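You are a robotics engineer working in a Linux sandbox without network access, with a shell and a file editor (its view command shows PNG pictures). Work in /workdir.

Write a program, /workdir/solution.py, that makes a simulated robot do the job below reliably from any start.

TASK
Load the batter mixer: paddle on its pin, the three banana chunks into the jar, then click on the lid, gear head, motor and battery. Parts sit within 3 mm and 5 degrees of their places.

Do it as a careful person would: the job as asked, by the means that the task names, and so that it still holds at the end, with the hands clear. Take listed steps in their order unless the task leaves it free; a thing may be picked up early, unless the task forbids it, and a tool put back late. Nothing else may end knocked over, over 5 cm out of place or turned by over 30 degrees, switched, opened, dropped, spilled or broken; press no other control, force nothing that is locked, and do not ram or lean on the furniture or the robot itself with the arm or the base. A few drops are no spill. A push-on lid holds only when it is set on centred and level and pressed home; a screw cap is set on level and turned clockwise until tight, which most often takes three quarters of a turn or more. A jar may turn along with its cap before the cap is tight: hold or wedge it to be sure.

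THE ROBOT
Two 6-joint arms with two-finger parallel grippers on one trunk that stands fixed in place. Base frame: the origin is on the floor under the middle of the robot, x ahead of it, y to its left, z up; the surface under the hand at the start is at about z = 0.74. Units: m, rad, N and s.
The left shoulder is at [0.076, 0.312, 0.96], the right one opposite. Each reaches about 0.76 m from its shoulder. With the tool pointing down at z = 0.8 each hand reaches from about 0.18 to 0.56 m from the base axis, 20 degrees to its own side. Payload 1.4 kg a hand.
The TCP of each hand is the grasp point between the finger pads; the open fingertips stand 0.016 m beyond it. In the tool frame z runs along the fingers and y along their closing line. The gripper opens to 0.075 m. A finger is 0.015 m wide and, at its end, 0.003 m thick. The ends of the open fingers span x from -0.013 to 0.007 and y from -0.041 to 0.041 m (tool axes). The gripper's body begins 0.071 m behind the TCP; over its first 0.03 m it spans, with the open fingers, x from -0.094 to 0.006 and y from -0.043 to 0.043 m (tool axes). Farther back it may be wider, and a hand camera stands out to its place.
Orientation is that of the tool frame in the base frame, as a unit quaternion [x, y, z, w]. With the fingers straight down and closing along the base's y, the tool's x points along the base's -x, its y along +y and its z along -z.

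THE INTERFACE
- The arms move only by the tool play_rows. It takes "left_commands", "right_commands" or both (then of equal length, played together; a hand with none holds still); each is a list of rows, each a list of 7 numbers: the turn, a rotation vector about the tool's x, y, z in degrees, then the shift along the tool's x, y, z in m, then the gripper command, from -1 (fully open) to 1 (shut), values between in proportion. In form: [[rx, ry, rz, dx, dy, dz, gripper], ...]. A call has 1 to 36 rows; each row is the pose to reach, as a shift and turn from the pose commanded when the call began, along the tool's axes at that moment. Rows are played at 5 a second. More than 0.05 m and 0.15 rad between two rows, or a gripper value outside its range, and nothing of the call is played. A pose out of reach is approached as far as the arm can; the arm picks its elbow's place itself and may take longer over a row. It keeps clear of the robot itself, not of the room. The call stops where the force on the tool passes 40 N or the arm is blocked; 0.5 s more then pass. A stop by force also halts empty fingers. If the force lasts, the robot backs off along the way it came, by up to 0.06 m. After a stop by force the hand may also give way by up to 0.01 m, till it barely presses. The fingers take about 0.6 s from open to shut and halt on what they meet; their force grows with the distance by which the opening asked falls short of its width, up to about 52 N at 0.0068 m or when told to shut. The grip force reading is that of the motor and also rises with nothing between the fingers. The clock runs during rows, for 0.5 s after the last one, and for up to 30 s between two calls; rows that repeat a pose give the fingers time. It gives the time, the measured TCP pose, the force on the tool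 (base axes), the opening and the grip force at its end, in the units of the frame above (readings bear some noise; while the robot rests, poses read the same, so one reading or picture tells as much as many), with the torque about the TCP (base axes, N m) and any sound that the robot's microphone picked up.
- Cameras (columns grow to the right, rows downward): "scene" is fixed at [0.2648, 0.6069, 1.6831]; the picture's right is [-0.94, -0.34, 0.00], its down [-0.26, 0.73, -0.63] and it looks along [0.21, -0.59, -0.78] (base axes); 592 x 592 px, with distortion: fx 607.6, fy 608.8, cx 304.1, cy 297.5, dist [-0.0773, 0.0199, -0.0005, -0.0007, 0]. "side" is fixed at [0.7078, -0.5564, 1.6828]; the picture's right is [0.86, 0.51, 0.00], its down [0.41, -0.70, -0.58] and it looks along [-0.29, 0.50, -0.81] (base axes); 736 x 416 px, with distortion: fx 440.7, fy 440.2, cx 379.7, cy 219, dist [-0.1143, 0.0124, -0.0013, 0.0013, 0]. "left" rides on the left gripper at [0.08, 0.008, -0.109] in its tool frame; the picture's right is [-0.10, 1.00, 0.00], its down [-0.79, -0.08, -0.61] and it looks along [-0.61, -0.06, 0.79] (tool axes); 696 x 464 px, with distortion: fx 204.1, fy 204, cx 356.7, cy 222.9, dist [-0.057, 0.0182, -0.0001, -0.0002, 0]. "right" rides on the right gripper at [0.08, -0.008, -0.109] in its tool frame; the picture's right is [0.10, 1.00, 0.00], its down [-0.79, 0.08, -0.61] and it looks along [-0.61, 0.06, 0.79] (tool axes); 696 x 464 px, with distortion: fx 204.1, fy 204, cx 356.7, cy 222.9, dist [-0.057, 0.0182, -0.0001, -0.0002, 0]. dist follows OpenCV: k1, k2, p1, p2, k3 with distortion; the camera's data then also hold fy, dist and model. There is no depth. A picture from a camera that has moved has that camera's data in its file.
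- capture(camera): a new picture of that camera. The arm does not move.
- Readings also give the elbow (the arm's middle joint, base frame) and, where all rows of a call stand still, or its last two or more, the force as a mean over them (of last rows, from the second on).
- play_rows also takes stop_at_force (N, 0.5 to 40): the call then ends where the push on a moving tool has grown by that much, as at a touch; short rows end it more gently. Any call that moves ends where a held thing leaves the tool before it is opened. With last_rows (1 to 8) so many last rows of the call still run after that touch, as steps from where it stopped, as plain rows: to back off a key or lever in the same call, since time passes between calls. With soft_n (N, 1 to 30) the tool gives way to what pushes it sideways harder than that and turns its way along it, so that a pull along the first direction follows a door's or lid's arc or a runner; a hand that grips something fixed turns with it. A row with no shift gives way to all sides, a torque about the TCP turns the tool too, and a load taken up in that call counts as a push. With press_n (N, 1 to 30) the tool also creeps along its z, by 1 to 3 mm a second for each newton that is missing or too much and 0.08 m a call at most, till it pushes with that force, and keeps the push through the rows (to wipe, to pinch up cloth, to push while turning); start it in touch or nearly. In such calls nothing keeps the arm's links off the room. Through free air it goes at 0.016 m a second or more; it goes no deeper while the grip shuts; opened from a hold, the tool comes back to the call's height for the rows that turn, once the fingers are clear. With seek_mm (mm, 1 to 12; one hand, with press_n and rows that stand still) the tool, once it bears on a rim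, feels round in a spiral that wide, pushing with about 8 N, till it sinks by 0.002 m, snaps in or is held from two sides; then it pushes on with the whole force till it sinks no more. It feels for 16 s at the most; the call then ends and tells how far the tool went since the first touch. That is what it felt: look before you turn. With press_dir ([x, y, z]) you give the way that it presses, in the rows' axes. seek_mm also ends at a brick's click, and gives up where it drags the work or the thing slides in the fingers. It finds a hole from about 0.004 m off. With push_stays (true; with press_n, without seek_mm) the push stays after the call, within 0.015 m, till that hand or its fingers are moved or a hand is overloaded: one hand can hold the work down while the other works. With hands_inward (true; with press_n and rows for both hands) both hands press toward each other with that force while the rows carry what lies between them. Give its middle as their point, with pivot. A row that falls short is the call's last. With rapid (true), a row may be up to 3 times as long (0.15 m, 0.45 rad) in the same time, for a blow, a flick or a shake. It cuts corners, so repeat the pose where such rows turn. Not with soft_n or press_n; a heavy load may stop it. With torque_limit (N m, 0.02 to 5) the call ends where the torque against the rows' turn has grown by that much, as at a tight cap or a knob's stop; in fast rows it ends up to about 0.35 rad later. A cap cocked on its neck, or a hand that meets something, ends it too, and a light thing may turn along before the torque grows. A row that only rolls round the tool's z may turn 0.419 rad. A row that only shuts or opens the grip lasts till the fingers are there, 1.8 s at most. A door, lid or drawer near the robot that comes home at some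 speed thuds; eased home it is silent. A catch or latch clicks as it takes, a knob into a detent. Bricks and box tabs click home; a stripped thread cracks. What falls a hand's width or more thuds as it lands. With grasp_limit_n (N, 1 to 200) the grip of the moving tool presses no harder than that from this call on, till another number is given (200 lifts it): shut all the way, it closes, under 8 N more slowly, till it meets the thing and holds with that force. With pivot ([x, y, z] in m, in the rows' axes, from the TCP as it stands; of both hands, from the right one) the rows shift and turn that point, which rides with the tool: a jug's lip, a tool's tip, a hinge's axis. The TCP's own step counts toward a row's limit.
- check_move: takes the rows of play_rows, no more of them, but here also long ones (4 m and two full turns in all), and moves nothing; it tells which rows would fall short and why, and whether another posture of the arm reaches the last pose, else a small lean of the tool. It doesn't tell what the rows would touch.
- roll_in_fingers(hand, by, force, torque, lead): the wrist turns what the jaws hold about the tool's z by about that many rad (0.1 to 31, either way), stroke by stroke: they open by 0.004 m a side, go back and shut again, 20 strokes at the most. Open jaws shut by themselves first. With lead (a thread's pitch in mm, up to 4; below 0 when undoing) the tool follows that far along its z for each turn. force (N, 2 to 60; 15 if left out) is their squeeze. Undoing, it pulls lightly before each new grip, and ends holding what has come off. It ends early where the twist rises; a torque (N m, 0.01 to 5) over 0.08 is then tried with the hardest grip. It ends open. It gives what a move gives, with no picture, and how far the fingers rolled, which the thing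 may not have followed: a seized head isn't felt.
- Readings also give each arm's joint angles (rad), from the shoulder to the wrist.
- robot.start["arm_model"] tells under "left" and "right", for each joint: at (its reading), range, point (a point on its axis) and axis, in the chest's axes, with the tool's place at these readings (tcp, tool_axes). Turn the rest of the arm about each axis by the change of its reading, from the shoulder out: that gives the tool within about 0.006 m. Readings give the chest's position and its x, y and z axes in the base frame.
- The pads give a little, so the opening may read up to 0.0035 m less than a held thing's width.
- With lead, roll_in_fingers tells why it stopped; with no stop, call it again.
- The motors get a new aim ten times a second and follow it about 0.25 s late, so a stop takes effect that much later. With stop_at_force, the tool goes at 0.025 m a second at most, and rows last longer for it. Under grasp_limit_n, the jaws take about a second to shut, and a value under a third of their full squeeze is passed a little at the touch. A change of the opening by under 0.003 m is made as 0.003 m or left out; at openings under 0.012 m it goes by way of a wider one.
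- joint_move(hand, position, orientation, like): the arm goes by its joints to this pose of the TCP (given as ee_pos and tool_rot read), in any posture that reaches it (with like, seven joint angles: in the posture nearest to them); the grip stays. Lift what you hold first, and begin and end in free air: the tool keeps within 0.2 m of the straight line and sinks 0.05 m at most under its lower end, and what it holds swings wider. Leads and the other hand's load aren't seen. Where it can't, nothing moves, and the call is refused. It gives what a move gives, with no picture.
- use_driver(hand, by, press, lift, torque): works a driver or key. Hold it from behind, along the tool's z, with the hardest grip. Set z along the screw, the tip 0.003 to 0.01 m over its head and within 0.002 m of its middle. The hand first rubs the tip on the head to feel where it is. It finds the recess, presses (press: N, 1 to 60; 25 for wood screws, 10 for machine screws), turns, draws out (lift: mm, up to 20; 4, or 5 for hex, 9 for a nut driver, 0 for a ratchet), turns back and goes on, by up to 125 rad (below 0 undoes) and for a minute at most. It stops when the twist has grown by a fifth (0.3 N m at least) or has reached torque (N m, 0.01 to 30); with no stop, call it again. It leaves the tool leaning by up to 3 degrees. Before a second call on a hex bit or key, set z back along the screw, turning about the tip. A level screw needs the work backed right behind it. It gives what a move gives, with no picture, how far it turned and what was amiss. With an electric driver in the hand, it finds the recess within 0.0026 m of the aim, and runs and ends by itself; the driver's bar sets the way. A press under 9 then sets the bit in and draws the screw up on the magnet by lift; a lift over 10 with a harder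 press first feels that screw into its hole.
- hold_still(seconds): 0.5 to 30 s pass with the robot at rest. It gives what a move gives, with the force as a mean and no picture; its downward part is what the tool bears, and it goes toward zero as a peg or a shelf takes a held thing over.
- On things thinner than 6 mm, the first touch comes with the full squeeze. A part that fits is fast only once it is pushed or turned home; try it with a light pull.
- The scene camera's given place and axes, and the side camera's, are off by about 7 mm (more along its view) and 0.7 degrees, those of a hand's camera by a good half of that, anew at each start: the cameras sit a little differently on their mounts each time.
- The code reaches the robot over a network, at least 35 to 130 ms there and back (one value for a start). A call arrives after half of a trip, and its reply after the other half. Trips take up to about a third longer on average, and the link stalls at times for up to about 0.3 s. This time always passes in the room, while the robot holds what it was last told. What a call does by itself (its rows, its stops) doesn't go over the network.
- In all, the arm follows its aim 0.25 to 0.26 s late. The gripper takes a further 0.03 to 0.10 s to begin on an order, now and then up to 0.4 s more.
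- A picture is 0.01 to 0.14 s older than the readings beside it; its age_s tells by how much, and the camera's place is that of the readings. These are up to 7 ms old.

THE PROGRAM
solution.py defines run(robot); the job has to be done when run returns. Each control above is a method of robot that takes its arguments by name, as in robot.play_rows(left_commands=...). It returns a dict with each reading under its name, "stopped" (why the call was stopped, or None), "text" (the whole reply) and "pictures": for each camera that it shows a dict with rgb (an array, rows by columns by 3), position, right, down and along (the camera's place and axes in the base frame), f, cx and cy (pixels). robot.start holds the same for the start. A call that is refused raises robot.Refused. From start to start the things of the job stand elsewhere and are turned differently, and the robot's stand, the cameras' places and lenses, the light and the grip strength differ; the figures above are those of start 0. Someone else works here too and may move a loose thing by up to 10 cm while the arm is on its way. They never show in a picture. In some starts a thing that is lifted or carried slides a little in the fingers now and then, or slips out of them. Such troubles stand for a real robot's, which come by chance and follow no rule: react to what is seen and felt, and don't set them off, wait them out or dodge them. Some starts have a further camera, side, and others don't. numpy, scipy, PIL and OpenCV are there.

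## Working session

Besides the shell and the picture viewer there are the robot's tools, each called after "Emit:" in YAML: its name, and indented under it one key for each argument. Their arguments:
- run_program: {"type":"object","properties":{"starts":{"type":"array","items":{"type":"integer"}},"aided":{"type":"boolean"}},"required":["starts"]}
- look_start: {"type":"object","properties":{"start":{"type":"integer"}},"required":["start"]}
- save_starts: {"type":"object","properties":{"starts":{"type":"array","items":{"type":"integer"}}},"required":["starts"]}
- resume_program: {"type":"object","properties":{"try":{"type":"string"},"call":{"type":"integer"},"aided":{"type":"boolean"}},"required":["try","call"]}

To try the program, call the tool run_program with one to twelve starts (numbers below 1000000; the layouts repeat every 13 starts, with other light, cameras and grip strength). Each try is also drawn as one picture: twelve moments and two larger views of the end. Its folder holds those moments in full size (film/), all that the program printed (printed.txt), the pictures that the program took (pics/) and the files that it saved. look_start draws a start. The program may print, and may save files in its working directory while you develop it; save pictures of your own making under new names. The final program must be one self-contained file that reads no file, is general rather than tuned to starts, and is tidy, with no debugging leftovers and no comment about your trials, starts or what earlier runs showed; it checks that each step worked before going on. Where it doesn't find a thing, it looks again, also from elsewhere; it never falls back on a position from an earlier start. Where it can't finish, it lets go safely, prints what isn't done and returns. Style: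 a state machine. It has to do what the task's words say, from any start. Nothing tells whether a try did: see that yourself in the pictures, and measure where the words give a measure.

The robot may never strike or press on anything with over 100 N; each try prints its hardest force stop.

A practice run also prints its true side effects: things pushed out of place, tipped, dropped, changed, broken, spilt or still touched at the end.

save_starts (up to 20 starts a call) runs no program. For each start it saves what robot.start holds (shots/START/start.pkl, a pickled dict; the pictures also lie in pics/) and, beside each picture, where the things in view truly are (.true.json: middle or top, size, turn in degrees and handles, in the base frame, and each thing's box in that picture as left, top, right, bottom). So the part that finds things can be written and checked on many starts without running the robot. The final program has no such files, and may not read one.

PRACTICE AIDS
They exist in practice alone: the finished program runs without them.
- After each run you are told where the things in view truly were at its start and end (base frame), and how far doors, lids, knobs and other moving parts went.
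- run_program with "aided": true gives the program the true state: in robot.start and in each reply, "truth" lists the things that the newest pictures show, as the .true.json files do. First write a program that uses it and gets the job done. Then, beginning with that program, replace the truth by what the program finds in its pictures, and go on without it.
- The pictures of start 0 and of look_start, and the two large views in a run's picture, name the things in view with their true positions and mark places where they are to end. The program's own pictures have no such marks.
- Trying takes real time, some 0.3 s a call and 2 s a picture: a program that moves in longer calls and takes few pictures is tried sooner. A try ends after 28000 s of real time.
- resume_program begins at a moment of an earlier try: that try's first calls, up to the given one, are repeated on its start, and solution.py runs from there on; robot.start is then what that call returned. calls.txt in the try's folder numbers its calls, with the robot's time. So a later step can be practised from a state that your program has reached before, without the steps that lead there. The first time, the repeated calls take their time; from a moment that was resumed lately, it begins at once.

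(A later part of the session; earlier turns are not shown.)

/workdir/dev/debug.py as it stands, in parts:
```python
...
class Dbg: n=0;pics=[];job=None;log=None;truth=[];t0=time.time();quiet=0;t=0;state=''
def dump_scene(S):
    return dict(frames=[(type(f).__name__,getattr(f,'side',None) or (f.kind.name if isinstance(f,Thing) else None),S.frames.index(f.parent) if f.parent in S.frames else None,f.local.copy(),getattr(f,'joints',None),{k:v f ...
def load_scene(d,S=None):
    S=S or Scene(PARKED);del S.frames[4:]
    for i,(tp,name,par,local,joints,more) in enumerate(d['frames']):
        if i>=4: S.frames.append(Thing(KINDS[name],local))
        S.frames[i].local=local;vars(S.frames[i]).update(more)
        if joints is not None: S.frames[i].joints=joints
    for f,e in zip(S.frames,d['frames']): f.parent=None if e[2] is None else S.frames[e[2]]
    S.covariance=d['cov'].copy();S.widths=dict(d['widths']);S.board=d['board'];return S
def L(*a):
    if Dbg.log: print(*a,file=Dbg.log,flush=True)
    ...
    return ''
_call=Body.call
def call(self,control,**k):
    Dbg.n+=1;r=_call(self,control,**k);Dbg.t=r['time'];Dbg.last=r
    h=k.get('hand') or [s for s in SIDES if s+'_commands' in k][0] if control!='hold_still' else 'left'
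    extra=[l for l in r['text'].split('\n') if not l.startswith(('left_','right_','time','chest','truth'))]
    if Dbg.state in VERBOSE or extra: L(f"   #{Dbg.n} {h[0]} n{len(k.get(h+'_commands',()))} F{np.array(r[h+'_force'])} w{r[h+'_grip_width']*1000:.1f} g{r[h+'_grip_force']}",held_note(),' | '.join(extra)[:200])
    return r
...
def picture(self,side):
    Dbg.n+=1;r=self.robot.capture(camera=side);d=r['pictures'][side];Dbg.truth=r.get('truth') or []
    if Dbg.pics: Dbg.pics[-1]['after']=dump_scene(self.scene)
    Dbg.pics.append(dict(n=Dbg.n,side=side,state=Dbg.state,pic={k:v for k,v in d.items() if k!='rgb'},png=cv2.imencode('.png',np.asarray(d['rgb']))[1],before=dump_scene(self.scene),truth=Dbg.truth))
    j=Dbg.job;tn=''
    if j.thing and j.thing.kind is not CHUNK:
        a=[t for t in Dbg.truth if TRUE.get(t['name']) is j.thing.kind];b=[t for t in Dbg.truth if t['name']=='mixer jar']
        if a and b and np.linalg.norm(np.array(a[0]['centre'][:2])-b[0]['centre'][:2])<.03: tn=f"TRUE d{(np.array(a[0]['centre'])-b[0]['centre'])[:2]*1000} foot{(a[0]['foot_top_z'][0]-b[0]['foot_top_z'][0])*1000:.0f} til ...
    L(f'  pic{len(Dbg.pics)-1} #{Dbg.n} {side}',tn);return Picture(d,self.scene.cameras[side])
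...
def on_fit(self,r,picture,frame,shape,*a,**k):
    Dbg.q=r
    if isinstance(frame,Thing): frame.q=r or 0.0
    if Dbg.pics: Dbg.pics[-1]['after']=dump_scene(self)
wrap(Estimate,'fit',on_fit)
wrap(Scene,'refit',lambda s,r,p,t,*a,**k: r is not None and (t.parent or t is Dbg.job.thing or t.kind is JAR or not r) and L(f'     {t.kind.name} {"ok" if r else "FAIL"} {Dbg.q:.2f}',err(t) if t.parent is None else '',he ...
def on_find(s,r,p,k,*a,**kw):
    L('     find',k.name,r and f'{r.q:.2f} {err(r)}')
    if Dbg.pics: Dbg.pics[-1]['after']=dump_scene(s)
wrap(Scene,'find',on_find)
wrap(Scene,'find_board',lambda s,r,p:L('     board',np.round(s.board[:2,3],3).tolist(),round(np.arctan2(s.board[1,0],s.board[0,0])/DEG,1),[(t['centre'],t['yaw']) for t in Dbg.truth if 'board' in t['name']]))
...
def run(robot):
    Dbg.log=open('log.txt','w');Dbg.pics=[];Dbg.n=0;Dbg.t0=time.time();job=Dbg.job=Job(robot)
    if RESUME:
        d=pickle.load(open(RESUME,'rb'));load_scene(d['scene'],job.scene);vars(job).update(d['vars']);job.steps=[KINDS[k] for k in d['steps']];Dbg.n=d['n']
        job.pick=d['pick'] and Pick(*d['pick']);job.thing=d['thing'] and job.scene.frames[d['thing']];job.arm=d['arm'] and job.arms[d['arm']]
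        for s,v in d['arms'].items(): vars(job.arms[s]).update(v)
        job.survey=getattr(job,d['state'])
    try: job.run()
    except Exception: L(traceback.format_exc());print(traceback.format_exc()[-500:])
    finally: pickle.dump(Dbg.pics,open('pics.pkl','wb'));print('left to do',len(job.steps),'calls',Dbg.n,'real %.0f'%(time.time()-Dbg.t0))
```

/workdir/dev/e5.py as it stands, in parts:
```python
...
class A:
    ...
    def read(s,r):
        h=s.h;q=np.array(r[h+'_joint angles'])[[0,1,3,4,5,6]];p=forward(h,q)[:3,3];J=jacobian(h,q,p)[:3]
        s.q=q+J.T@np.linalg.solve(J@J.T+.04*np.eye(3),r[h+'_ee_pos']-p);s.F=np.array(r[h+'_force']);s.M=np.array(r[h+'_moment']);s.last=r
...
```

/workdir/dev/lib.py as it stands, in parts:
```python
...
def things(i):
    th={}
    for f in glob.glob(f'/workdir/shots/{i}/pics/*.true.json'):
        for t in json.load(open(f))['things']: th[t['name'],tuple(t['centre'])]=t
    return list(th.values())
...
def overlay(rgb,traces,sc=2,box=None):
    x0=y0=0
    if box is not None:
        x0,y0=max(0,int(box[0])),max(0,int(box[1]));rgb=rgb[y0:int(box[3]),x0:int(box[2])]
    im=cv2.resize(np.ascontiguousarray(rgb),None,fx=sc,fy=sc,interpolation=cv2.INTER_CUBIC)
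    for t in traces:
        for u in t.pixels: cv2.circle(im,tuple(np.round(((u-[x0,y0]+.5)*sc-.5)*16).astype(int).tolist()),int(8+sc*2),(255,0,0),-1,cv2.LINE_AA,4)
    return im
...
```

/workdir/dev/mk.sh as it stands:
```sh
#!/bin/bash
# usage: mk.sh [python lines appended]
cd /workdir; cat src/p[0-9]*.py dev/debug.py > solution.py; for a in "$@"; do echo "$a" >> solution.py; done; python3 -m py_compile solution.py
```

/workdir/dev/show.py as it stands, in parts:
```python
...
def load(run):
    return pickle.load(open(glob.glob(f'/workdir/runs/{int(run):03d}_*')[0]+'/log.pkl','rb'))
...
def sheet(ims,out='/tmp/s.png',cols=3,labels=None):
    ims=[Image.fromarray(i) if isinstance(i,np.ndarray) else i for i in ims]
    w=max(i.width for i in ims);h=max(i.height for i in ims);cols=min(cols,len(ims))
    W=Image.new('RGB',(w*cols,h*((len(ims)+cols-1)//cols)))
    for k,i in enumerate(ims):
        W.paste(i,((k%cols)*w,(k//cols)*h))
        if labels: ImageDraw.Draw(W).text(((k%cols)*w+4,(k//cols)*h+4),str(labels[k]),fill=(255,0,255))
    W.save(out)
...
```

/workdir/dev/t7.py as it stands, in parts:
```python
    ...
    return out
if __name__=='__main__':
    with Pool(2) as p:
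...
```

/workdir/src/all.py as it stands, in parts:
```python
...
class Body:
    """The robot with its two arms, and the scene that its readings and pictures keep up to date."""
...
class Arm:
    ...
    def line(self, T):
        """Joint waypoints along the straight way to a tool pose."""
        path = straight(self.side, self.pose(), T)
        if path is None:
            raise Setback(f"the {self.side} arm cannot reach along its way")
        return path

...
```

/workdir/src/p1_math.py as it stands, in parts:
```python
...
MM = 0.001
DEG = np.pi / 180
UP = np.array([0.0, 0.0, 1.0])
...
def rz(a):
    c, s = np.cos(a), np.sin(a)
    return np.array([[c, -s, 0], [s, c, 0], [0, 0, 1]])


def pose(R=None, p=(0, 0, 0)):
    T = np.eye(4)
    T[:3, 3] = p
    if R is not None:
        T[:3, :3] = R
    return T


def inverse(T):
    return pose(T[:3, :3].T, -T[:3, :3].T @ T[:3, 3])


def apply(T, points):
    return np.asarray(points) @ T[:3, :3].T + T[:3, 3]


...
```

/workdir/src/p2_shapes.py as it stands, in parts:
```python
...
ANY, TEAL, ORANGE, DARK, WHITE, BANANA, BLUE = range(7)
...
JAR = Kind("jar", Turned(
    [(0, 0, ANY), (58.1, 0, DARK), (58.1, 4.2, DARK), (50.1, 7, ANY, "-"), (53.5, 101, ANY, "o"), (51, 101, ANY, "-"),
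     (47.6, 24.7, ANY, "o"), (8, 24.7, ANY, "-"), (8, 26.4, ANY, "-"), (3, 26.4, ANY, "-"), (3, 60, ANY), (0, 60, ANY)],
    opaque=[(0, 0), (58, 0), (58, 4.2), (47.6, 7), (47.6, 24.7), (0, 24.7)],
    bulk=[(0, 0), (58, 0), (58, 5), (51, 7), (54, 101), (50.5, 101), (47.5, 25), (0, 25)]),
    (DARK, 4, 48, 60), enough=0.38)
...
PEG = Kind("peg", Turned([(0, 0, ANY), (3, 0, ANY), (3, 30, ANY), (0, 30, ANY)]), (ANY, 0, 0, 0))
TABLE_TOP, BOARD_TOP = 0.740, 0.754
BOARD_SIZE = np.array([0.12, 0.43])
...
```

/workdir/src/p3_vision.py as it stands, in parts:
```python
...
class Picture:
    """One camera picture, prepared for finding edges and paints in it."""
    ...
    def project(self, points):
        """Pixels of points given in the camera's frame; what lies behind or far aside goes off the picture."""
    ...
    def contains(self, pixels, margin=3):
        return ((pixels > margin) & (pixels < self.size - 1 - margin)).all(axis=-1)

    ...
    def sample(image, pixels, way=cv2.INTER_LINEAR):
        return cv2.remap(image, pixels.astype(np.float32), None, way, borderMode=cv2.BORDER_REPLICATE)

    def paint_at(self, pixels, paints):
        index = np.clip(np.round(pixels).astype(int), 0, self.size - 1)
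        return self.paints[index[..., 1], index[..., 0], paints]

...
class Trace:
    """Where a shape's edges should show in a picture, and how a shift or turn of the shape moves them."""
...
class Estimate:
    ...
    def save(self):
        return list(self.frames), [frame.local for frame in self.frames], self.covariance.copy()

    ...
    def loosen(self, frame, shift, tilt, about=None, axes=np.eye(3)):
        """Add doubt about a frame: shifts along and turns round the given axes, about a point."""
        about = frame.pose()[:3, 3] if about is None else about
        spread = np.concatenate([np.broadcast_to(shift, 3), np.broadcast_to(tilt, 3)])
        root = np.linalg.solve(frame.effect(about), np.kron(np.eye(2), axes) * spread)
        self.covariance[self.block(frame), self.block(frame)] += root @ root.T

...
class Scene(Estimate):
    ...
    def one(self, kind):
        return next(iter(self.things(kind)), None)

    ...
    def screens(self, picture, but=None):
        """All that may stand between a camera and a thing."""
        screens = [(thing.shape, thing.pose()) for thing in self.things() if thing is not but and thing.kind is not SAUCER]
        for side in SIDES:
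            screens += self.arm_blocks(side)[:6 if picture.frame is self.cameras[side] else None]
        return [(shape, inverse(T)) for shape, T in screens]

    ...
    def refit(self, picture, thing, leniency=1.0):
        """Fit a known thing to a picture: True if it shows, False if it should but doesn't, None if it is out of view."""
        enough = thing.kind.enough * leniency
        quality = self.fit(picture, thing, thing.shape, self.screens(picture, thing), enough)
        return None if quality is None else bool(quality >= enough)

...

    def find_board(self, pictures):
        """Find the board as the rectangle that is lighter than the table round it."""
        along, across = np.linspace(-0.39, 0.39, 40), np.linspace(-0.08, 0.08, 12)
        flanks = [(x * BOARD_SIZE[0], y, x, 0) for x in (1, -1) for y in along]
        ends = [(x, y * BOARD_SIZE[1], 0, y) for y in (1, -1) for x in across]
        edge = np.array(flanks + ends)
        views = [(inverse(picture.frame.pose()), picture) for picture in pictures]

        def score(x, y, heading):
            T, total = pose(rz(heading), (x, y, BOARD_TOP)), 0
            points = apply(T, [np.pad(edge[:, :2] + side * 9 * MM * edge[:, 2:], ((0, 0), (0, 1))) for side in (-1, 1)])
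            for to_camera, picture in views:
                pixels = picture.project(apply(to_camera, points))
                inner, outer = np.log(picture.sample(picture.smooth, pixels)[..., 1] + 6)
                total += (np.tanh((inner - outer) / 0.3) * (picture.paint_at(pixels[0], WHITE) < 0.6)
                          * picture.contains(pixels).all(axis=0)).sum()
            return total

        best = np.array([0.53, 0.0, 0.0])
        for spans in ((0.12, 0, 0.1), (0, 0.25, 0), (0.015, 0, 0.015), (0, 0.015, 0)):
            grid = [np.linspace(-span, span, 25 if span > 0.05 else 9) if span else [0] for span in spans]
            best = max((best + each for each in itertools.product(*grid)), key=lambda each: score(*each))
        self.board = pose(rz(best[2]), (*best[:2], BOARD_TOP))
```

```bash
cd /workdir; cat runs/011_start0/log.txt | cut -c1-150; for s in 14 28 42; do grep -v "^==\|pic" runs/011_start$s/log.txt | cut -c1-110 | tr -s ' ' | tr '\n' ';'; echo; done
```

```text
== survey paddle #0 t=0 real=0
   #2 l n11 F[4.1 1.4 2.6] w75.1 g0.0  left joints allow a turn about the tool's z of: [2.094, -2.094]
   #4 r n10 F[4.5 0.4 2.3] w75.1 g0.2  right joints allow a turn about the tool's z of: [2.094, -2.094]
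  pic0 #5 left 
  pic1 #6 right 
     find jar 0.67 e[ 0.5 -5.6  0.5] tl0/0
     jar ok 0.61 e[ 1.6 -5.7  0.5] tl0/0 
     jar ok 0.66 e[ 1.2 -6.1  0.5] tl0/0 
     find saucer 0.57 e[13.4 -2.7 -0.3] tl2/0
     saucer FAIL 0.33 e[13.6 -2.5 -0.4] tl3/0 
     board [0.56, 0.008] -1.2 [([0.561, 0.007, 0.762], -90.0)]
     find lid 0.80 e[-4.8 -3.5 -0.9] tl0/0
     find motor 0.61 e[ 6.4 -5.1 -4.6] tl90/90
     find battery 0.90 e[-1.6 -3.3 -0.2] tl0/0
     find gear head 0.79 e[-7.2 -3.  -0.4] tl1/0
     find paddle 0.81 e[ 4.7 -4.6 -0.1] tl0/0
     find banana chunk 0.81 e[ 8.5 -4.3 -0. ] tl1/0
     banana chunk FAIL 0.00 e[ 8.5 -4.3 -0. ] tl1/0 
     find banana chunk 0.80 e[10.2 -3.7  0.2] tl0/0
     find banana chunk 0.71 e[ 9.8 -6.3  0.1] tl1/0
== choose paddle #6 t=7 real=21
== approach paddle #6 t=7 real=21
 #2 l n10 F[ 4.7 -0.2 1.9] w75.1 g0.1 left joints allow a turn about the tool's z of: [2.094, -2.094]; #4 r n10 F[ 5.1 -1.3 2. ] w75.1 g0.1 right joints allow a turn about the tool's z of: [2.094, -2.094]; find jar 0.69 e[2.5 2.6 0.5] tl0/0; jar ok 0.69 e[2.2 2.7 0.5] tl0/0 ; jar ok 0.56 e[-0.5 1.2 0.5] tl0/0 ; find saucer 0.62 e[-3.1 1.9 -0.2] tl1/0; board [0.52, 0.021] 0.0 [([0.519, -0.013, 0.762], -91.0)]; find lid 0.77 e[ 5.1 1.9 -0.2] tl0/0; find motor 0.66 e[4.8 4.6 0.2] tl90/90; find battery 0.94 e[ 7.8 3.2 -0.1] tl1/0; find gear head 0.75 e[9.2 2.9 0.4] tl3/0; find paddle 0.87 e[-0.9 1.3 -0.4] tl1/0; find banana chunk 0.88 e[-0.2 0.3 -1.2] tl1/0; find banana chunk 0.86 e[-1.8 1.5 -0.2] tl1/0; find banana chunk 0.79 e[-0.8 1.1 -0.2] tl1/0;
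 #2 l n10 F[3.6 1.2 1.6] w75.1 g0.1 left joints allow a turn about the tool's z of: [2.094, -2.094]; #4 r n11 F[ 4.1 -1.1 1.6] w75.1 g0.0 right joints allow a turn about the tool's z of: [2.094, -2.094]; find jar 0.61 e[-2.6 3.5 0.5] tl0/0; jar ok 0.73 e[-0.9 0.1 0.5] tl0/0 ; jar ok 0.61 e[-0.6 0.3 0.5] tl0/0 ; find saucer 0.51 e[ 0. 3.1 -0.3] tl4/0; saucer FAIL 0.32 e[ 0.2 3.3 -0.3] tl4/0 ; board [0.52, 0.174] 1.6 [([0.528, -0.033, 0.762], -89.0)]; find lid 0.60 e[ 10.7 5.9 -13.4] tl2/0; lid FAIL 0.46 e[ 10.7 5.9 -13.4] tl2/0 ; find motor 0.69 e[-1.5 6.9 0.3] tl89/90; find battery 0.84 e[ 11.2 3.9 -12.5] tl2/0; battery FAIL 0.00 e[ 11.2 3.9 -12.5] tl2/0 ; find gear head 0.77 e[ 3.3 6.4 -5.4] tl0/0; find paddle 0.80 e[-3. 7.2 0. ] tl1/0; find banana chunk 0.85 e[-1.4 7.1 -0.1] tl1/0; find banana chunk 0.83 e[-1.8 6.6 1. ] tl2/0; find banana chunk 0.66 e[-0.4 6.8 -0.7] tl1/0;
 #2 l n12 F[5. 1.5 2.8] w74.9 g0.0 left joints allow a turn about the tool's z of: [2.094, -2.094]; #4 r n10 F[ 4.5 -2. 1.4] w74.9 g0.1 right joints allow a turn about the tool's z of: [2.094, -2.094]; find jar 0.75 e[ 4.5 -3.4 0.5] tl0/0; jar ok 0.75 e[ 4.6 -3.4 0.5] tl0/0 ; jar ok 0.63 e[ 4.9 -2.4 0.5] tl0/0 ; find saucer 0.63 e[-1.6 -2.3 -0.1] tl0/0; board [0.52, 0.093] 0.4 [([0.518, 0.099, 0.762], -89.0)]; find lid 0.76 e[-4.1 -0.8 -0.4] tl0/0; find motor 0.83 e[-1.5 -6.5 0.1] tl90/90; find battery 0.96 e[-0.9 -6.2 -4.1] tl28/28; find gear head 0.79 e[-3.5 -5.7 -0.4] tl1/0; find paddle 0.80 e[ 2.7 -2.4 -0.3] tl0/0; find banana chunk 0.75 e[-2.4 -5.2 1.8] tl1/0; find banana chunk 0.71 e[ 1.8 -2.3 -0.5] tl1/0; find banana chunk 0.72 e[-5.2 -5.2 1.8] tl1/0;
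```

```bash
cd /workdir/dev; export OMP_NUM_THREADS=1 OPENBLAS_NUM_THREADS=1; cat > rp.py <<'E'
from lib import *
src=open('/workdir/dev/debug.py').read();exec(src[:src.index('def L(*a)')])
def pics(run):
    return pickle.load(open(glob.glob(f'/workdir/runs/{run}/pics.pkl')[0],'rb'))
def rgb(e): return cv2.imdecode(e['png'],1)
def get(e,when='after'):
    S=load_scene(e.get(when) or e['before']);return S,Picture(dict(e['pic'],rgb=rgb(e)),S.cameras[e['side']])
def drawn(e,sc=1,box=None,when='after',dots=True):
    S,p=get(e,when);tr=[Trace(p,t.shape,t.pose(),S.screens(p,t),4) for t in S.things() if t.kind is not PEG] if dots else []
    im=overlay(rgb(e),tr,sc,box)
    if S.board is not None and box is None:
        u=p.project(apply(inverse(p.frame.pose())@S.board,[(x*.12,y,0) for x in(1,-1) for y in np.linspace(-.43,.43,30)]+[(x,y*.43,0) for y in(1,-1) for x in np.linspace(-.12,.12,12)]))
        for v in u: cv2.circle(im,tuple((v*sc).astype(int).tolist()),1,(0,0,255),-1)
    return cv2.rotate(im,cv2.ROTATE_180)
if __name__=='__main__':
    a=sys.argv;ims=[];lab=[];sc=float(os.environ.get('SC',1));box=eval(os.environ.get('BOX','None'))
    for spec in a[1:]:
        run,idx=spec.split(':');P=pics(run)
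        for i in eval('['+idx+']'): ims.append(drawn(P[i],sc,box,os.environ.get('WHEN','after'),not os.environ.get('RAW')));lab.append(f"{run} {i} {P[i]['state']} {P[i]['side']}")
    sheet(ims,cols=int(os.environ.get('COLS',2)),labels=lab)
E
python3 rp.py 011_start28:0,1 011_start14:0,1
```

```text
(no output)
```

View /tmp/s.png

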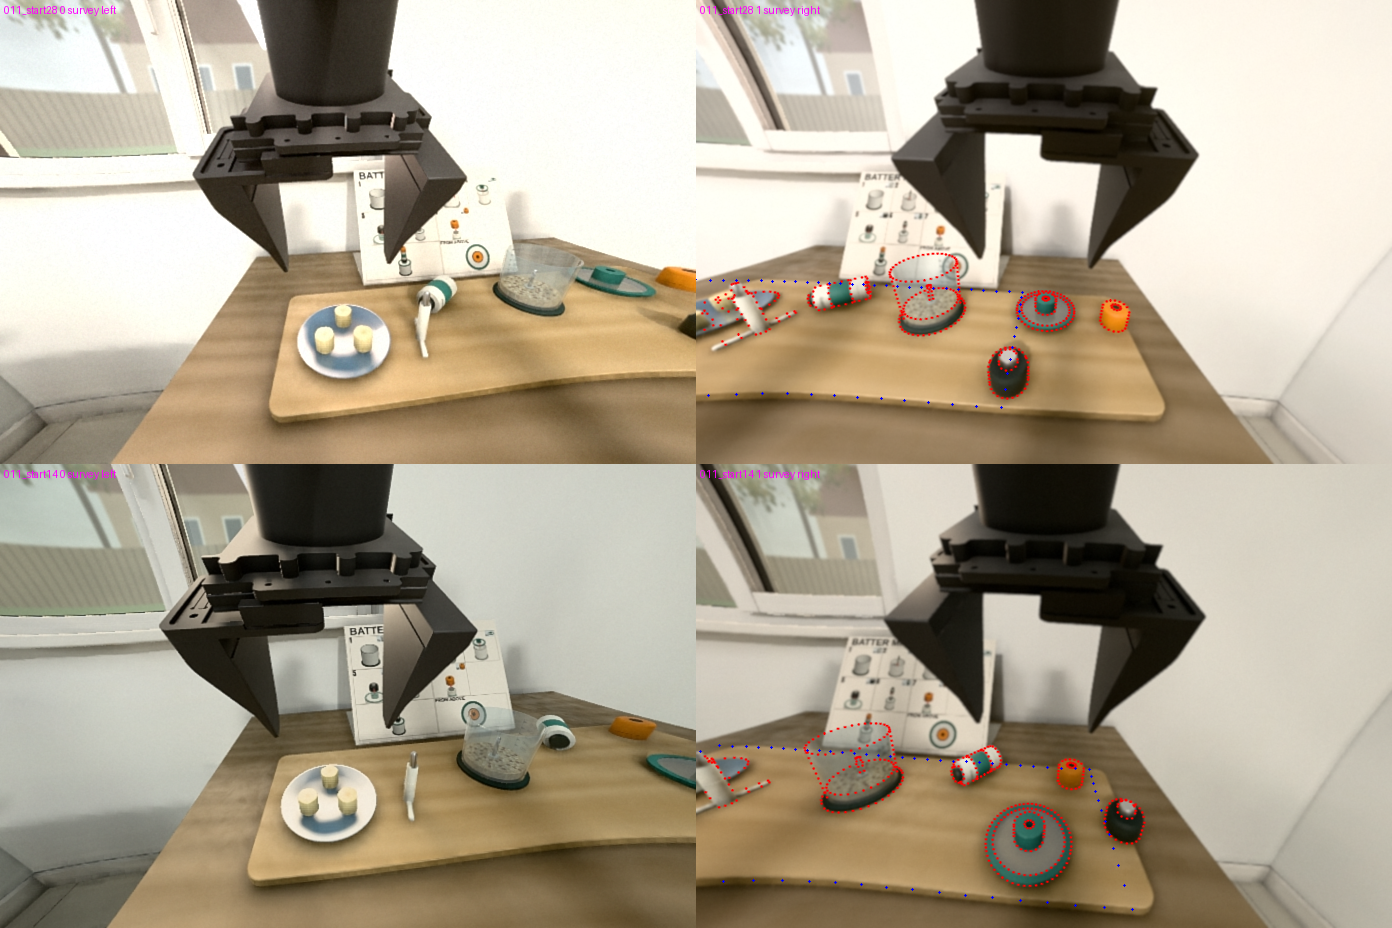

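```bash
cd /workdir; export OMP_NUM_THREADS=1 OPENBLAS_NUM_THREADS=1; python3 - <<'E'
s=open('src/p3_vision.py').read()
a=s.index('    def find_board')
s=s[:a]+'''    def find_board(self, pictures):
        """Find the board as the rectangle that is lighter than the table round it."""
        flanks = np.array([(x * BOARD_SIZE[0], y, 0, x, 0, 0) for x in (1, -1) for y in np.linspace(-0.3, 0.3, 40)])
        ends = np.array([(x, y * BOARD_SIZE[1], 0, 0, y, 0) for y in (1, -1) for x in np.linspace(-0.09, 0.09, 20)])
        views = [(inverse(picture.frame.pose()), picture) for picture in pictures]

        def score(edge, x, y, heading):
            probes = np.array([-6, -14, -24, 6, 14, 24])[:, None, None] * MM
            points, total = apply(pose(rz(heading), (x, y, BOARD_TOP)), edge[:, :3] + probes * edge[:, 3:]), 0
            for to_camera, picture in views:
                pixels = picture.project(apply(to_camera, points))
                light = np.log(picture.sample(picture.smooth, pixels)[..., 1] + 6)
                wood = (picture.paint_at(pixels[:3], WHITE) < 0.6) & picture.contains(pixels).all(axis=0)
                total += (np.tanh((light[:3] - light[3:]) / 0.25) * wood * (light[3:] > light[:3] - 1)).sum()
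            return total

        best = np.array([0.53, 0.0, 0.0])
        for edge, spans in ((flanks, (0.12, 0, 0.1)), (ends, (0, 0.22, 0)), (flanks, (0.012, 0, 0.012)), (ends, (0, 0.012, 0))):
            grid = [np.linspace(-span, span, 31 if span > 0.05 else 9) if span else [0] for span in spans]
            best = max((best + each for each in itertools.product(*grid)), key=lambda each: score(edge, *each))
        self.board = pose(rz(best[2]), (*best[:2], BOARD_TOP))
'''
open('src/p3_vision.py','w').write(s)
s=open('dev/debug.py').read()
s=s.replace("('left_','right_','time','chest','truth')","('left_','right_','time','chest','truth','left joints','right joints')")
open('dev/debug.py','w').write(s)
E
cd dev; cat > t9.py <<'E'
from rp import *
LY=pickle.load(open('lays.pkl','rb'))
for f in sorted(glob.glob('/workdir/runs/'+sys.argv[1]+'/pics.pkl')):
    P=pickle.load(open(f,'rb'));S=load_scene(P[1]['after']);ps=[Picture(dict(e['pic'],rgb=rgb(e)),S.cameras[e['side']]) for e in P[:2]]
    S.find_board(ps);b=[t for t in LY[int(f.split('start')[1].split('/')[0])%13] if 'board' in t['name']][0]
    print(f.split('/')[-2],(S.board[:2,3]-b['centre'][:2])*1000,round(np.arctan2(S.board[1,0],S.board[0,0])/DEG-90-b['yaw'],1))
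E
python3 t9.py "011*"; ./mk.sh "STOP=lambda job,name:len(job.steps)<7"
```

```text
011_start0 [-2. -4.] -1.4
011_start14 [0.  1.3] 1.7
011_start28 [-6.   9.7] 0.3
011_start42 [-7.  -2.3] -1.0
```

Emit:
run_program:
  starts: [0]
  aided: true

```text
start 0: the program ran to its end; ended at 65 s after 55 calls; force stops 0; side effects: mixer paddle is still touched; picture: runs/012_start0/film.png
truly, at the start (base frame, m): mixer jar middle [0.564, 0.035, 0.804], turned 48.0 degrees; mixing paddle middle [0.529, 0.207, 0.8], turned -15.0 degrees; banana chunk middle [0.528, 0.363, 0.772], turned -90.0 degrees; banana chunk middle [0.524, 0.304, 0.772], turned -40.0 degrees; banana chunk middle [0.578, 0.33, 0.772], turned 10.0 degrees; splash lid middle [0.508, -0.277, 0.771], turned -90.0 degrees; gear head middle [0.497, -0.394, 0.776], turned -120.0 degrees; motor unit middle [0.679, -0.1, 0.777], turned 9.0 degrees; battery pack middle [0.504, -0.121, 0.772], turned -42.0 degrees; mixer board middle [0.561, 0.007, 0.762], turned -90.0 degrees; banana saucer middle [0.544, 0.332, 0.76], turned -90.0 degrees
truly, at the end (base frame, m): mixer jar middle [0.564, 0.035, 0.804], turned 48.0 degrees; mixing paddle middle [0.563, 0.034, 0.83], turned -30.0 degrees; banana chunk middle [0.528, 0.363, 0.772], turned -90.0 degrees; banana chunk middle [0.524, 0.304, 0.772], turned -40.0 degrees; banana chunk middle [0.578, 0.33, 0.772], turned 10.0 degrees; splash lid middle [0.508, -0.277, 0.771], turned -90.0 degrees; gear head middle [0.497, -0.394, 0.776], turned -120.0 degrees; motor unit middle [0.679, -0.096, 0.777], turned 94.0 degrees; battery pack middle [0.504, -0.121, 0.772], turned -42.0 degrees; mixer board middle [0.561, 0.007, 0.762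], turned -90.0 degrees; mixer leaflet middle [0.827, 0.028, 0.873], turned -90.0 degrees; banana saucer middle [0.544, 0.332, 0.76], turned -90.0 degrees
Setback: the paddle does not show between the fingers
Not done: paddle, banana chunk, banana chunk, banana chunk, lid, gear head, motor, battery
left to do 8 calls 55 real 107
```

```bash
cd /workdir; sed -n '/== approach/,$p' runs/012_start0/log.txt | cut -c1-170
```

```text
== approach paddle #6 t=7 real=12
     pick left c0.0 th40 sk0 h60 staged=False q[ 11.   33.1 108.6  -1.5  87.7  -3.1]
  pic2 #9 left 
     jar ok 0.53 e[ 0.5 -5.7  0.7] tl0/0 
     motor FAIL 0.37 e[-1.7 -6.9  0. ] tl90/90 
     find paddle 0.80 e[ 4.4 -4.1  0.5] tl1/0
     pick left c0.0 th40 sk0 h60 staged=False q[ 11.1  33.3 107.5   0.2  87.6  -3.3]
== grasp paddle #9 t=17 real=20
     settle 1 calls [ 0.1  0.  -0.7] lag [-0.1  1.3 -1.4  0.7 -0.7 -0.4]
  pic3 #12 left 
     paddle ok 0.72 e[ 4.5 -3.8  0.5] tl1/0 
  pic4 #15 left 
     paddle ok 0.76  
== carry paddle #15 t=25 real=28
== align paddle #16 t=31 real=34
  pic5 #17 left TRUE d[-2. -4.] foot117 tilt1 jar[0.564, 0.035, 0.804]
     paddle FAIL 0.45  off [-1.46 -1.58 94.5 ] tilt 0.4
     paddle ok 0.45  off [ 1.15 -4.09 94.65] tilt 2.8
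     jar ok 0.60 e[ 1.9 -6.4  0.6] tl0/0 
     settle 1 calls [ 0.1  0.8 -0.7] lag [-0.1  1.4 -0.7 -0.8 -0.4 -0.8]
     settle 4 calls [ 0.1 -0.1  0.1] lag [-0.   0.5  0.8 -0.9  0.3 -0.5]
  pic6 #27 left TRUE d[-1. -2.] foot64 tilt4 jar[0.564, 0.035, 0.804]
     paddle ok 0.49  off [-1.3   1.52 40.88] tilt 3.1
     jar ok 0.59 e[ 2.7 -6.4  0.6] tl0/0 
  pic7 #28 right TRUE d[-1. -2.] foot64 tilt3 jar[0.564, 0.035, 0.804]
     jar ok 0.46 e[ 2.1 -6.4  0.6] tl0/0 
     paddle FAIL 0.37  off [-2.28  0.49 40.54] tilt 3.2
     settle 5 calls [-0.2  0.2 -0.8] lag [-0.1  0.5  0.4 -0.6  0.5  0.1]
  pic8 #35 left TRUE d[-1. -2.] foot65 tilt0 jar[0.564, 0.035, 0.804]
     paddle ok 0.47  off [ 0.93 -0.59 38.73] tilt 0.1
     jar ok 0.56 e[ 2.9 -6.6  0.6] tl0/0 
  pic9 #36 right TRUE d[-1. -2.] foot65 tilt0 jar[0.564, 0.035, 0.804]
     jar ok 0.56 e[ 1.  -7.6  0.6] tl0/0 
     paddle FAIL 0.46  off [ 0.15 -1.52 39.04] tilt 0.1
     settle 10 calls [ 0.2  0.1 -0.6] lag [-0.3  0.8 -0.2 -1.  -0.4  0. ]
  pic10 #47 left TRUE d[-1. -1.] foot65 tilt1 jar[0.564, 0.035, 0.804]
     paddle ok 0.47  off [ 0.72 -0.59 38.71] tilt 0.2
     jar ok 0.51 e[ 1.4 -7.8  0.6] tl0/0 
  pic11 #48 right TRUE d[-1. -1.] foot65 tilt1 jar[0.564, 0.035, 0.804]
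     jar ok 0.57 e[ 1.  -8.1  0.6] tl0/0 
     paddle FAIL 0.43  off [ 0.52 -0.53 38.76] tilt 0.3
== insert paddle #48 t=57 real=89
   #49 l n1 F[-2.7  1.3  0.6] w15.1 g51.3 off [ 1.27 -0.83 39.  ] tilt 0.5 
   #50 l n1 F[-2.3  1.4  2.2] w15.1 g52.3 off [ 1.12 -0.6  38.3 ] tilt 0.4 
   #51 l n1 F[-1.3 -0.6  1.4] w15.1 g51.5 off [ 0.34 -0.15 32.24] tilt 0.2 
   #52 l n1 F[1.1 0.  1.9] w15.1 g52.5 off [ 0.08 -0.26 32.03] tilt 0.2 
   #53 l n1 F[-3.7  2.6  1.1] w15.1 g52.1 off [-0.13 -0.52 31.28] tilt 0.3 
   #54 l n14 F[ 0.4 -0.9  3.4] w15.1 g51.9 off [ 0.3  -0.55  3.53] tilt 0.1 
  pic12 #55 left TRUE d[-1. -1.] foot30 tilt1 jar[0.564, 0.035, 0.804]
     paddle FAIL 0.42  off [ 0.3  -0.55  3.53] tilt 0.1
     paddle FAIL 0.43  off [ 0.3  -0.55  3.53] tilt 0.1
     paddle FAIL 0.32  off [-13.42   7.45   4.76] tilt 14.9
     paddle FAIL 0.38  off [13.81 -8.46  6.45] tilt 15.1
     paddle FAIL 0.32  
     paddle FAIL 0.36  
     paddle FAIL 0.30  
     paddle FAIL 0.31  
  !!  the paddle does not show between the fingers
== recover paddle #55 t=65 real=107
== give_up paddle #55 t=65 real=107
```

```bash
cd /workdir/dev; export OMP_NUM_THREADS=1 OPENBLAS_NUM_THREADS=1; SC=2 BOX="(200,40,520,330)" COLS=3 python3 rp.py 012_start0:4,5,10,11,12 && cp /tmp/s.png /tmp/a.png; RAW=1 SC=2 BOX="(200,40,520,330)" COLS=3 python3 rp.py 012_start0:10; python3 -c "
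from PIL import Image
a=Image.open('/tmp/a.png');b=Image.open('/tmp/s.png');a.paste(b,(1280,580));a.save('/tmp/s.png')"
```

```text
(no output)
```

View /tmp/s.png

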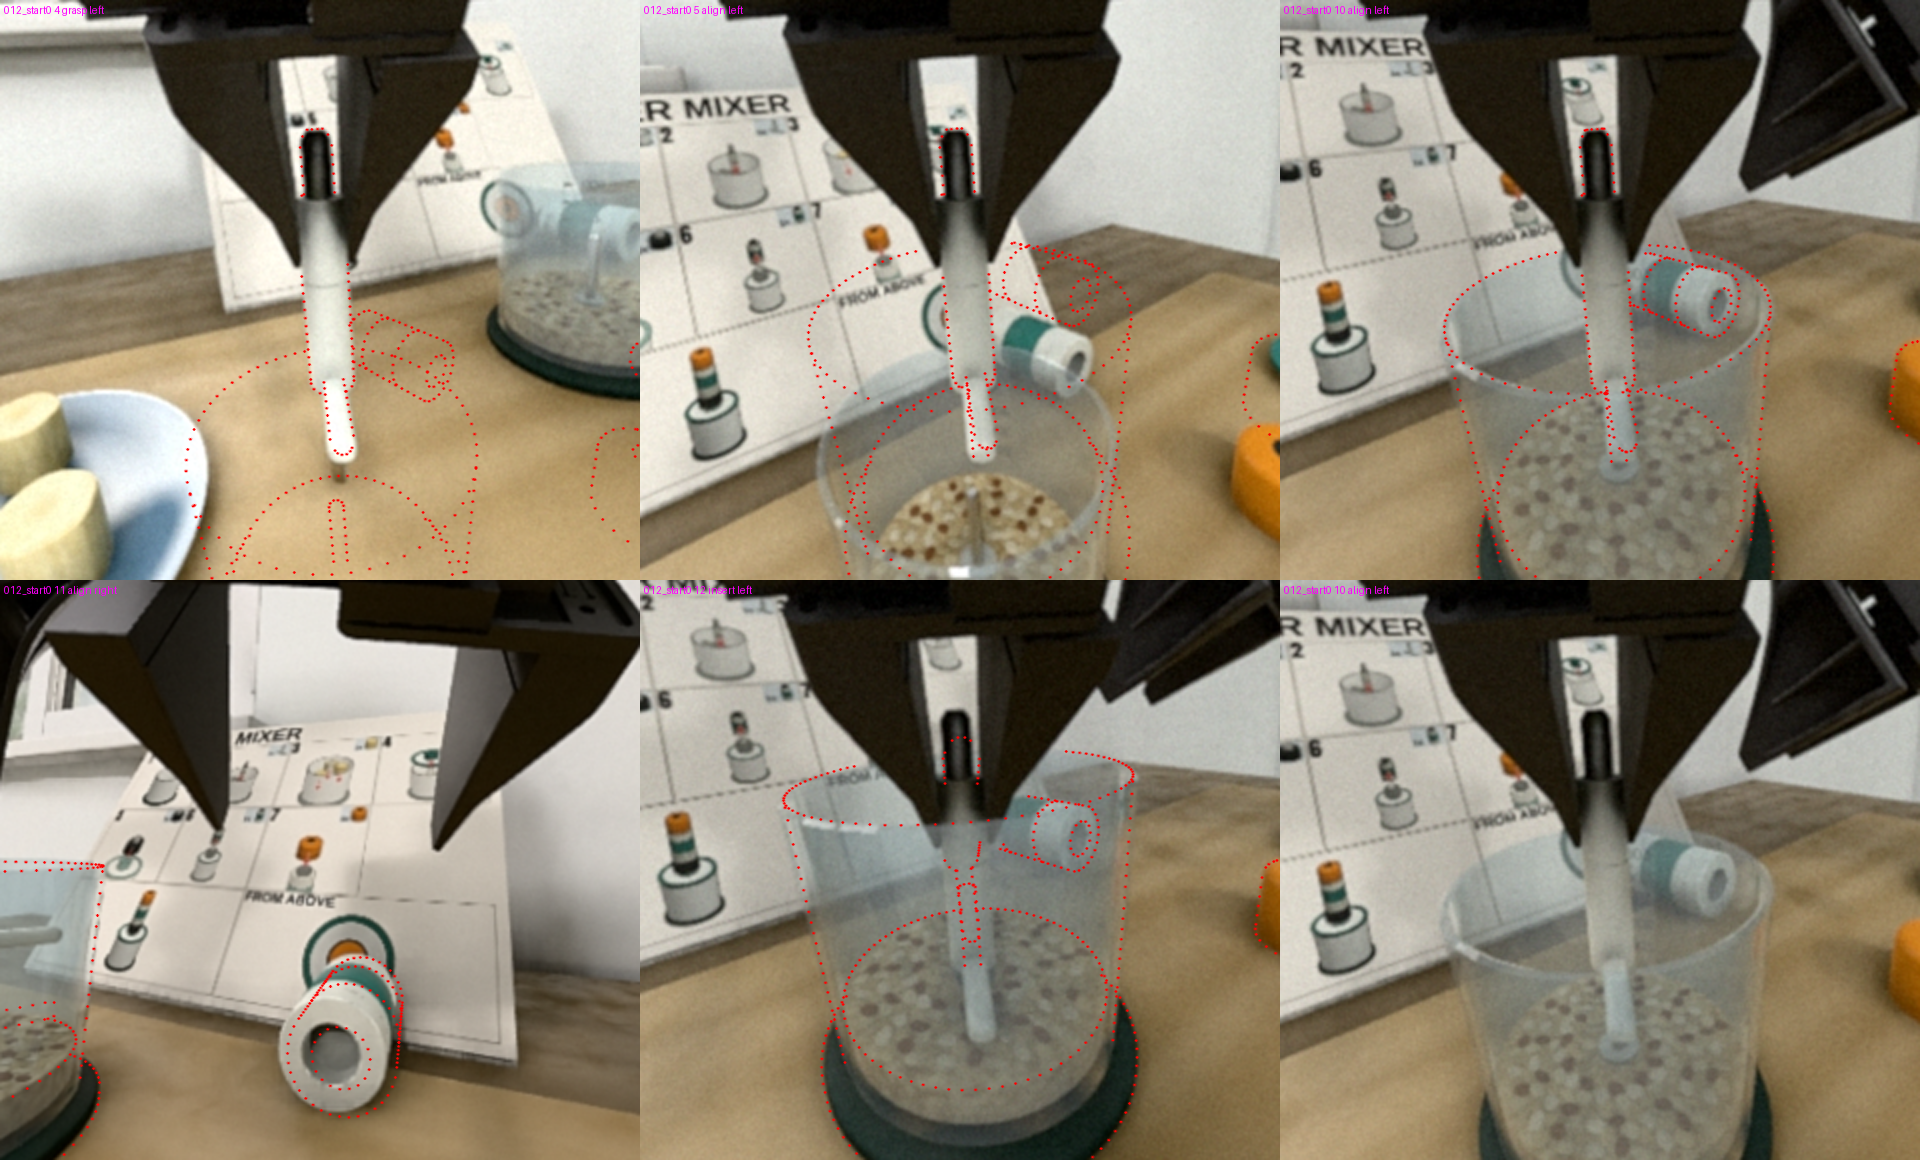

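```bash
cd /workdir/dev; export OMP_NUM_THREADS=1 OPENBLAS_NUM_THREADS=1; python3 - <<'E'
s=open('debug.py').read()
s=s.replace("    if Dbg.pics: Dbg.pics[-1]['after']=dump_scene(self.scene)\n","")
s=s.replace("    if Dbg.pics: Dbg.pics[-1]['after']=dump_scene(self)\n","")
s=s.replace("    if Dbg.pics: Dbg.pics[-1]['after']=dump_scene(s)\n","")
s=s.replace("    Dbg.n+=1;r=_call(self,control,**k)","    close_pics(self.scene);Dbg.n+=1;r=_call(self,control,**k)")
s=s.replace("_call=Body.call","def close_pics(S):\n    for e in Dbg.pics[-4:]: e.setdefault('after',dump_scene(S))\n_call=Body.call")
s=s.replace("finally: pickle.dump","finally: close_pics(job.scene);pickle.dump")
open('debug.py','w').write(s)
E
SC=3 BOX="(380,60,696,330)" COLS=2 python3 rp.py 012_start0:11 && cp /tmp/s.png /tmp/a.png; RAW=1 SC=3 BOX="(380,60,696,330)" python3 rp.py 012_start0:11; python3 -c "
from PIL import Image
a=Image.open('/tmp/a.png');b=Image.open('/tmp/s.png');c=Image.new('RGB',(a.width*2,a.height));c.paste(a,(0,0));c.paste(b,(a.width,0));c.save('/tmp/s.png')"
```

```text
(no output)
```

View /tmp/s.png

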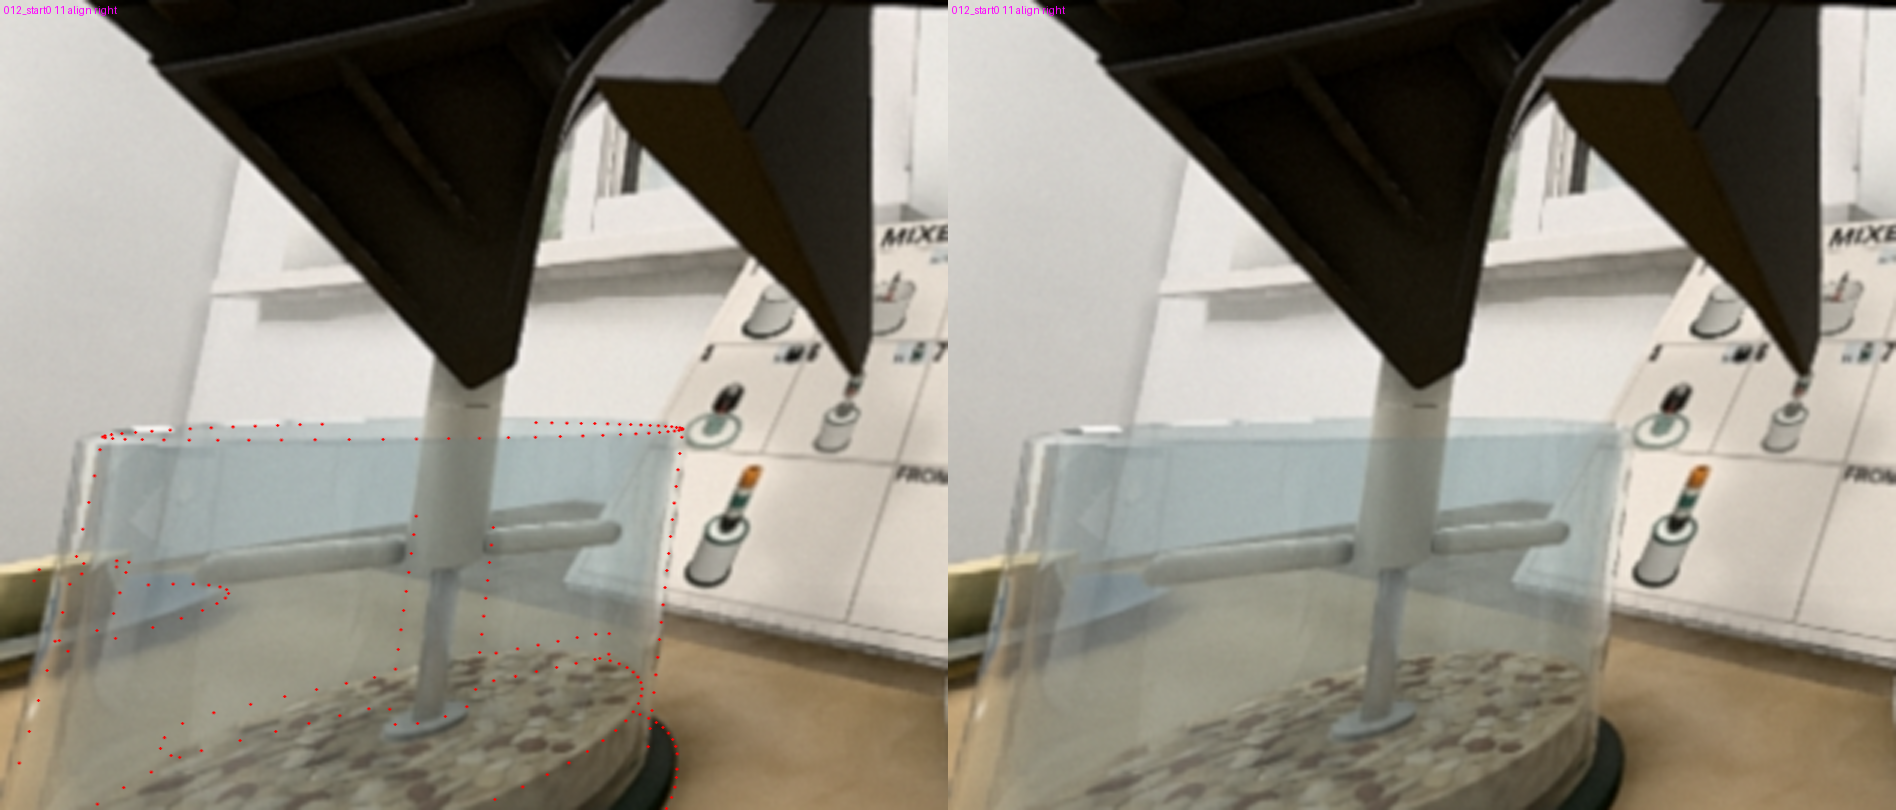

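```bash
cd /workdir/dev; export OMP_NUM_THREADS=1 OPENBLAS_NUM_THREADS=1; cat > m1.py <<'E'
from rp import *
ims=[]
for run,i in(('012_start0',4),('012_start0',5),('012_start0',2),('011_start14',0),('011_start42',0)):
    e=pics(run)[i];S,p=get(e,'before' if i else 'after')
    if not i: S=load_scene(pics(run)[1]['after']);p=Picture(dict(e['pic'],rgb=rgb(e)),S.cameras['left'])
    j=S.one(JAR);S.loosen(j,[.003,.003,0],0);print(S.refit(p,j))
    zs=np.arange(25,95,5);u=p.project(apply(inverse(p.frame.pose())@j.pose(),np.outer(zs*MM,UP)));c=u.mean(0);sc=8;x0,y0=(c-[24,45]).astype(int)
    im=overlay(rgb(e),[],sc,(x0,y0,x0+48,y0+90))
    for z,v in zip(zs,u):
        v=((v-[x0,y0]+.5)*sc).astype(int).tolist();cv2.line(im,(v[0]+35,v[1]),(v[0]+60,v[1]),(255,0,0));cv2.putText(im,str(z),(v[0]+62,v[1]+4),0,.4,(255,0,0));cv2.circle(im,v,1,(255,0,0),-1)
    ims.append(im)
sheet(ims,cols=5)
E
python3 m1.py
```

```text
True
True
True
True
True
```

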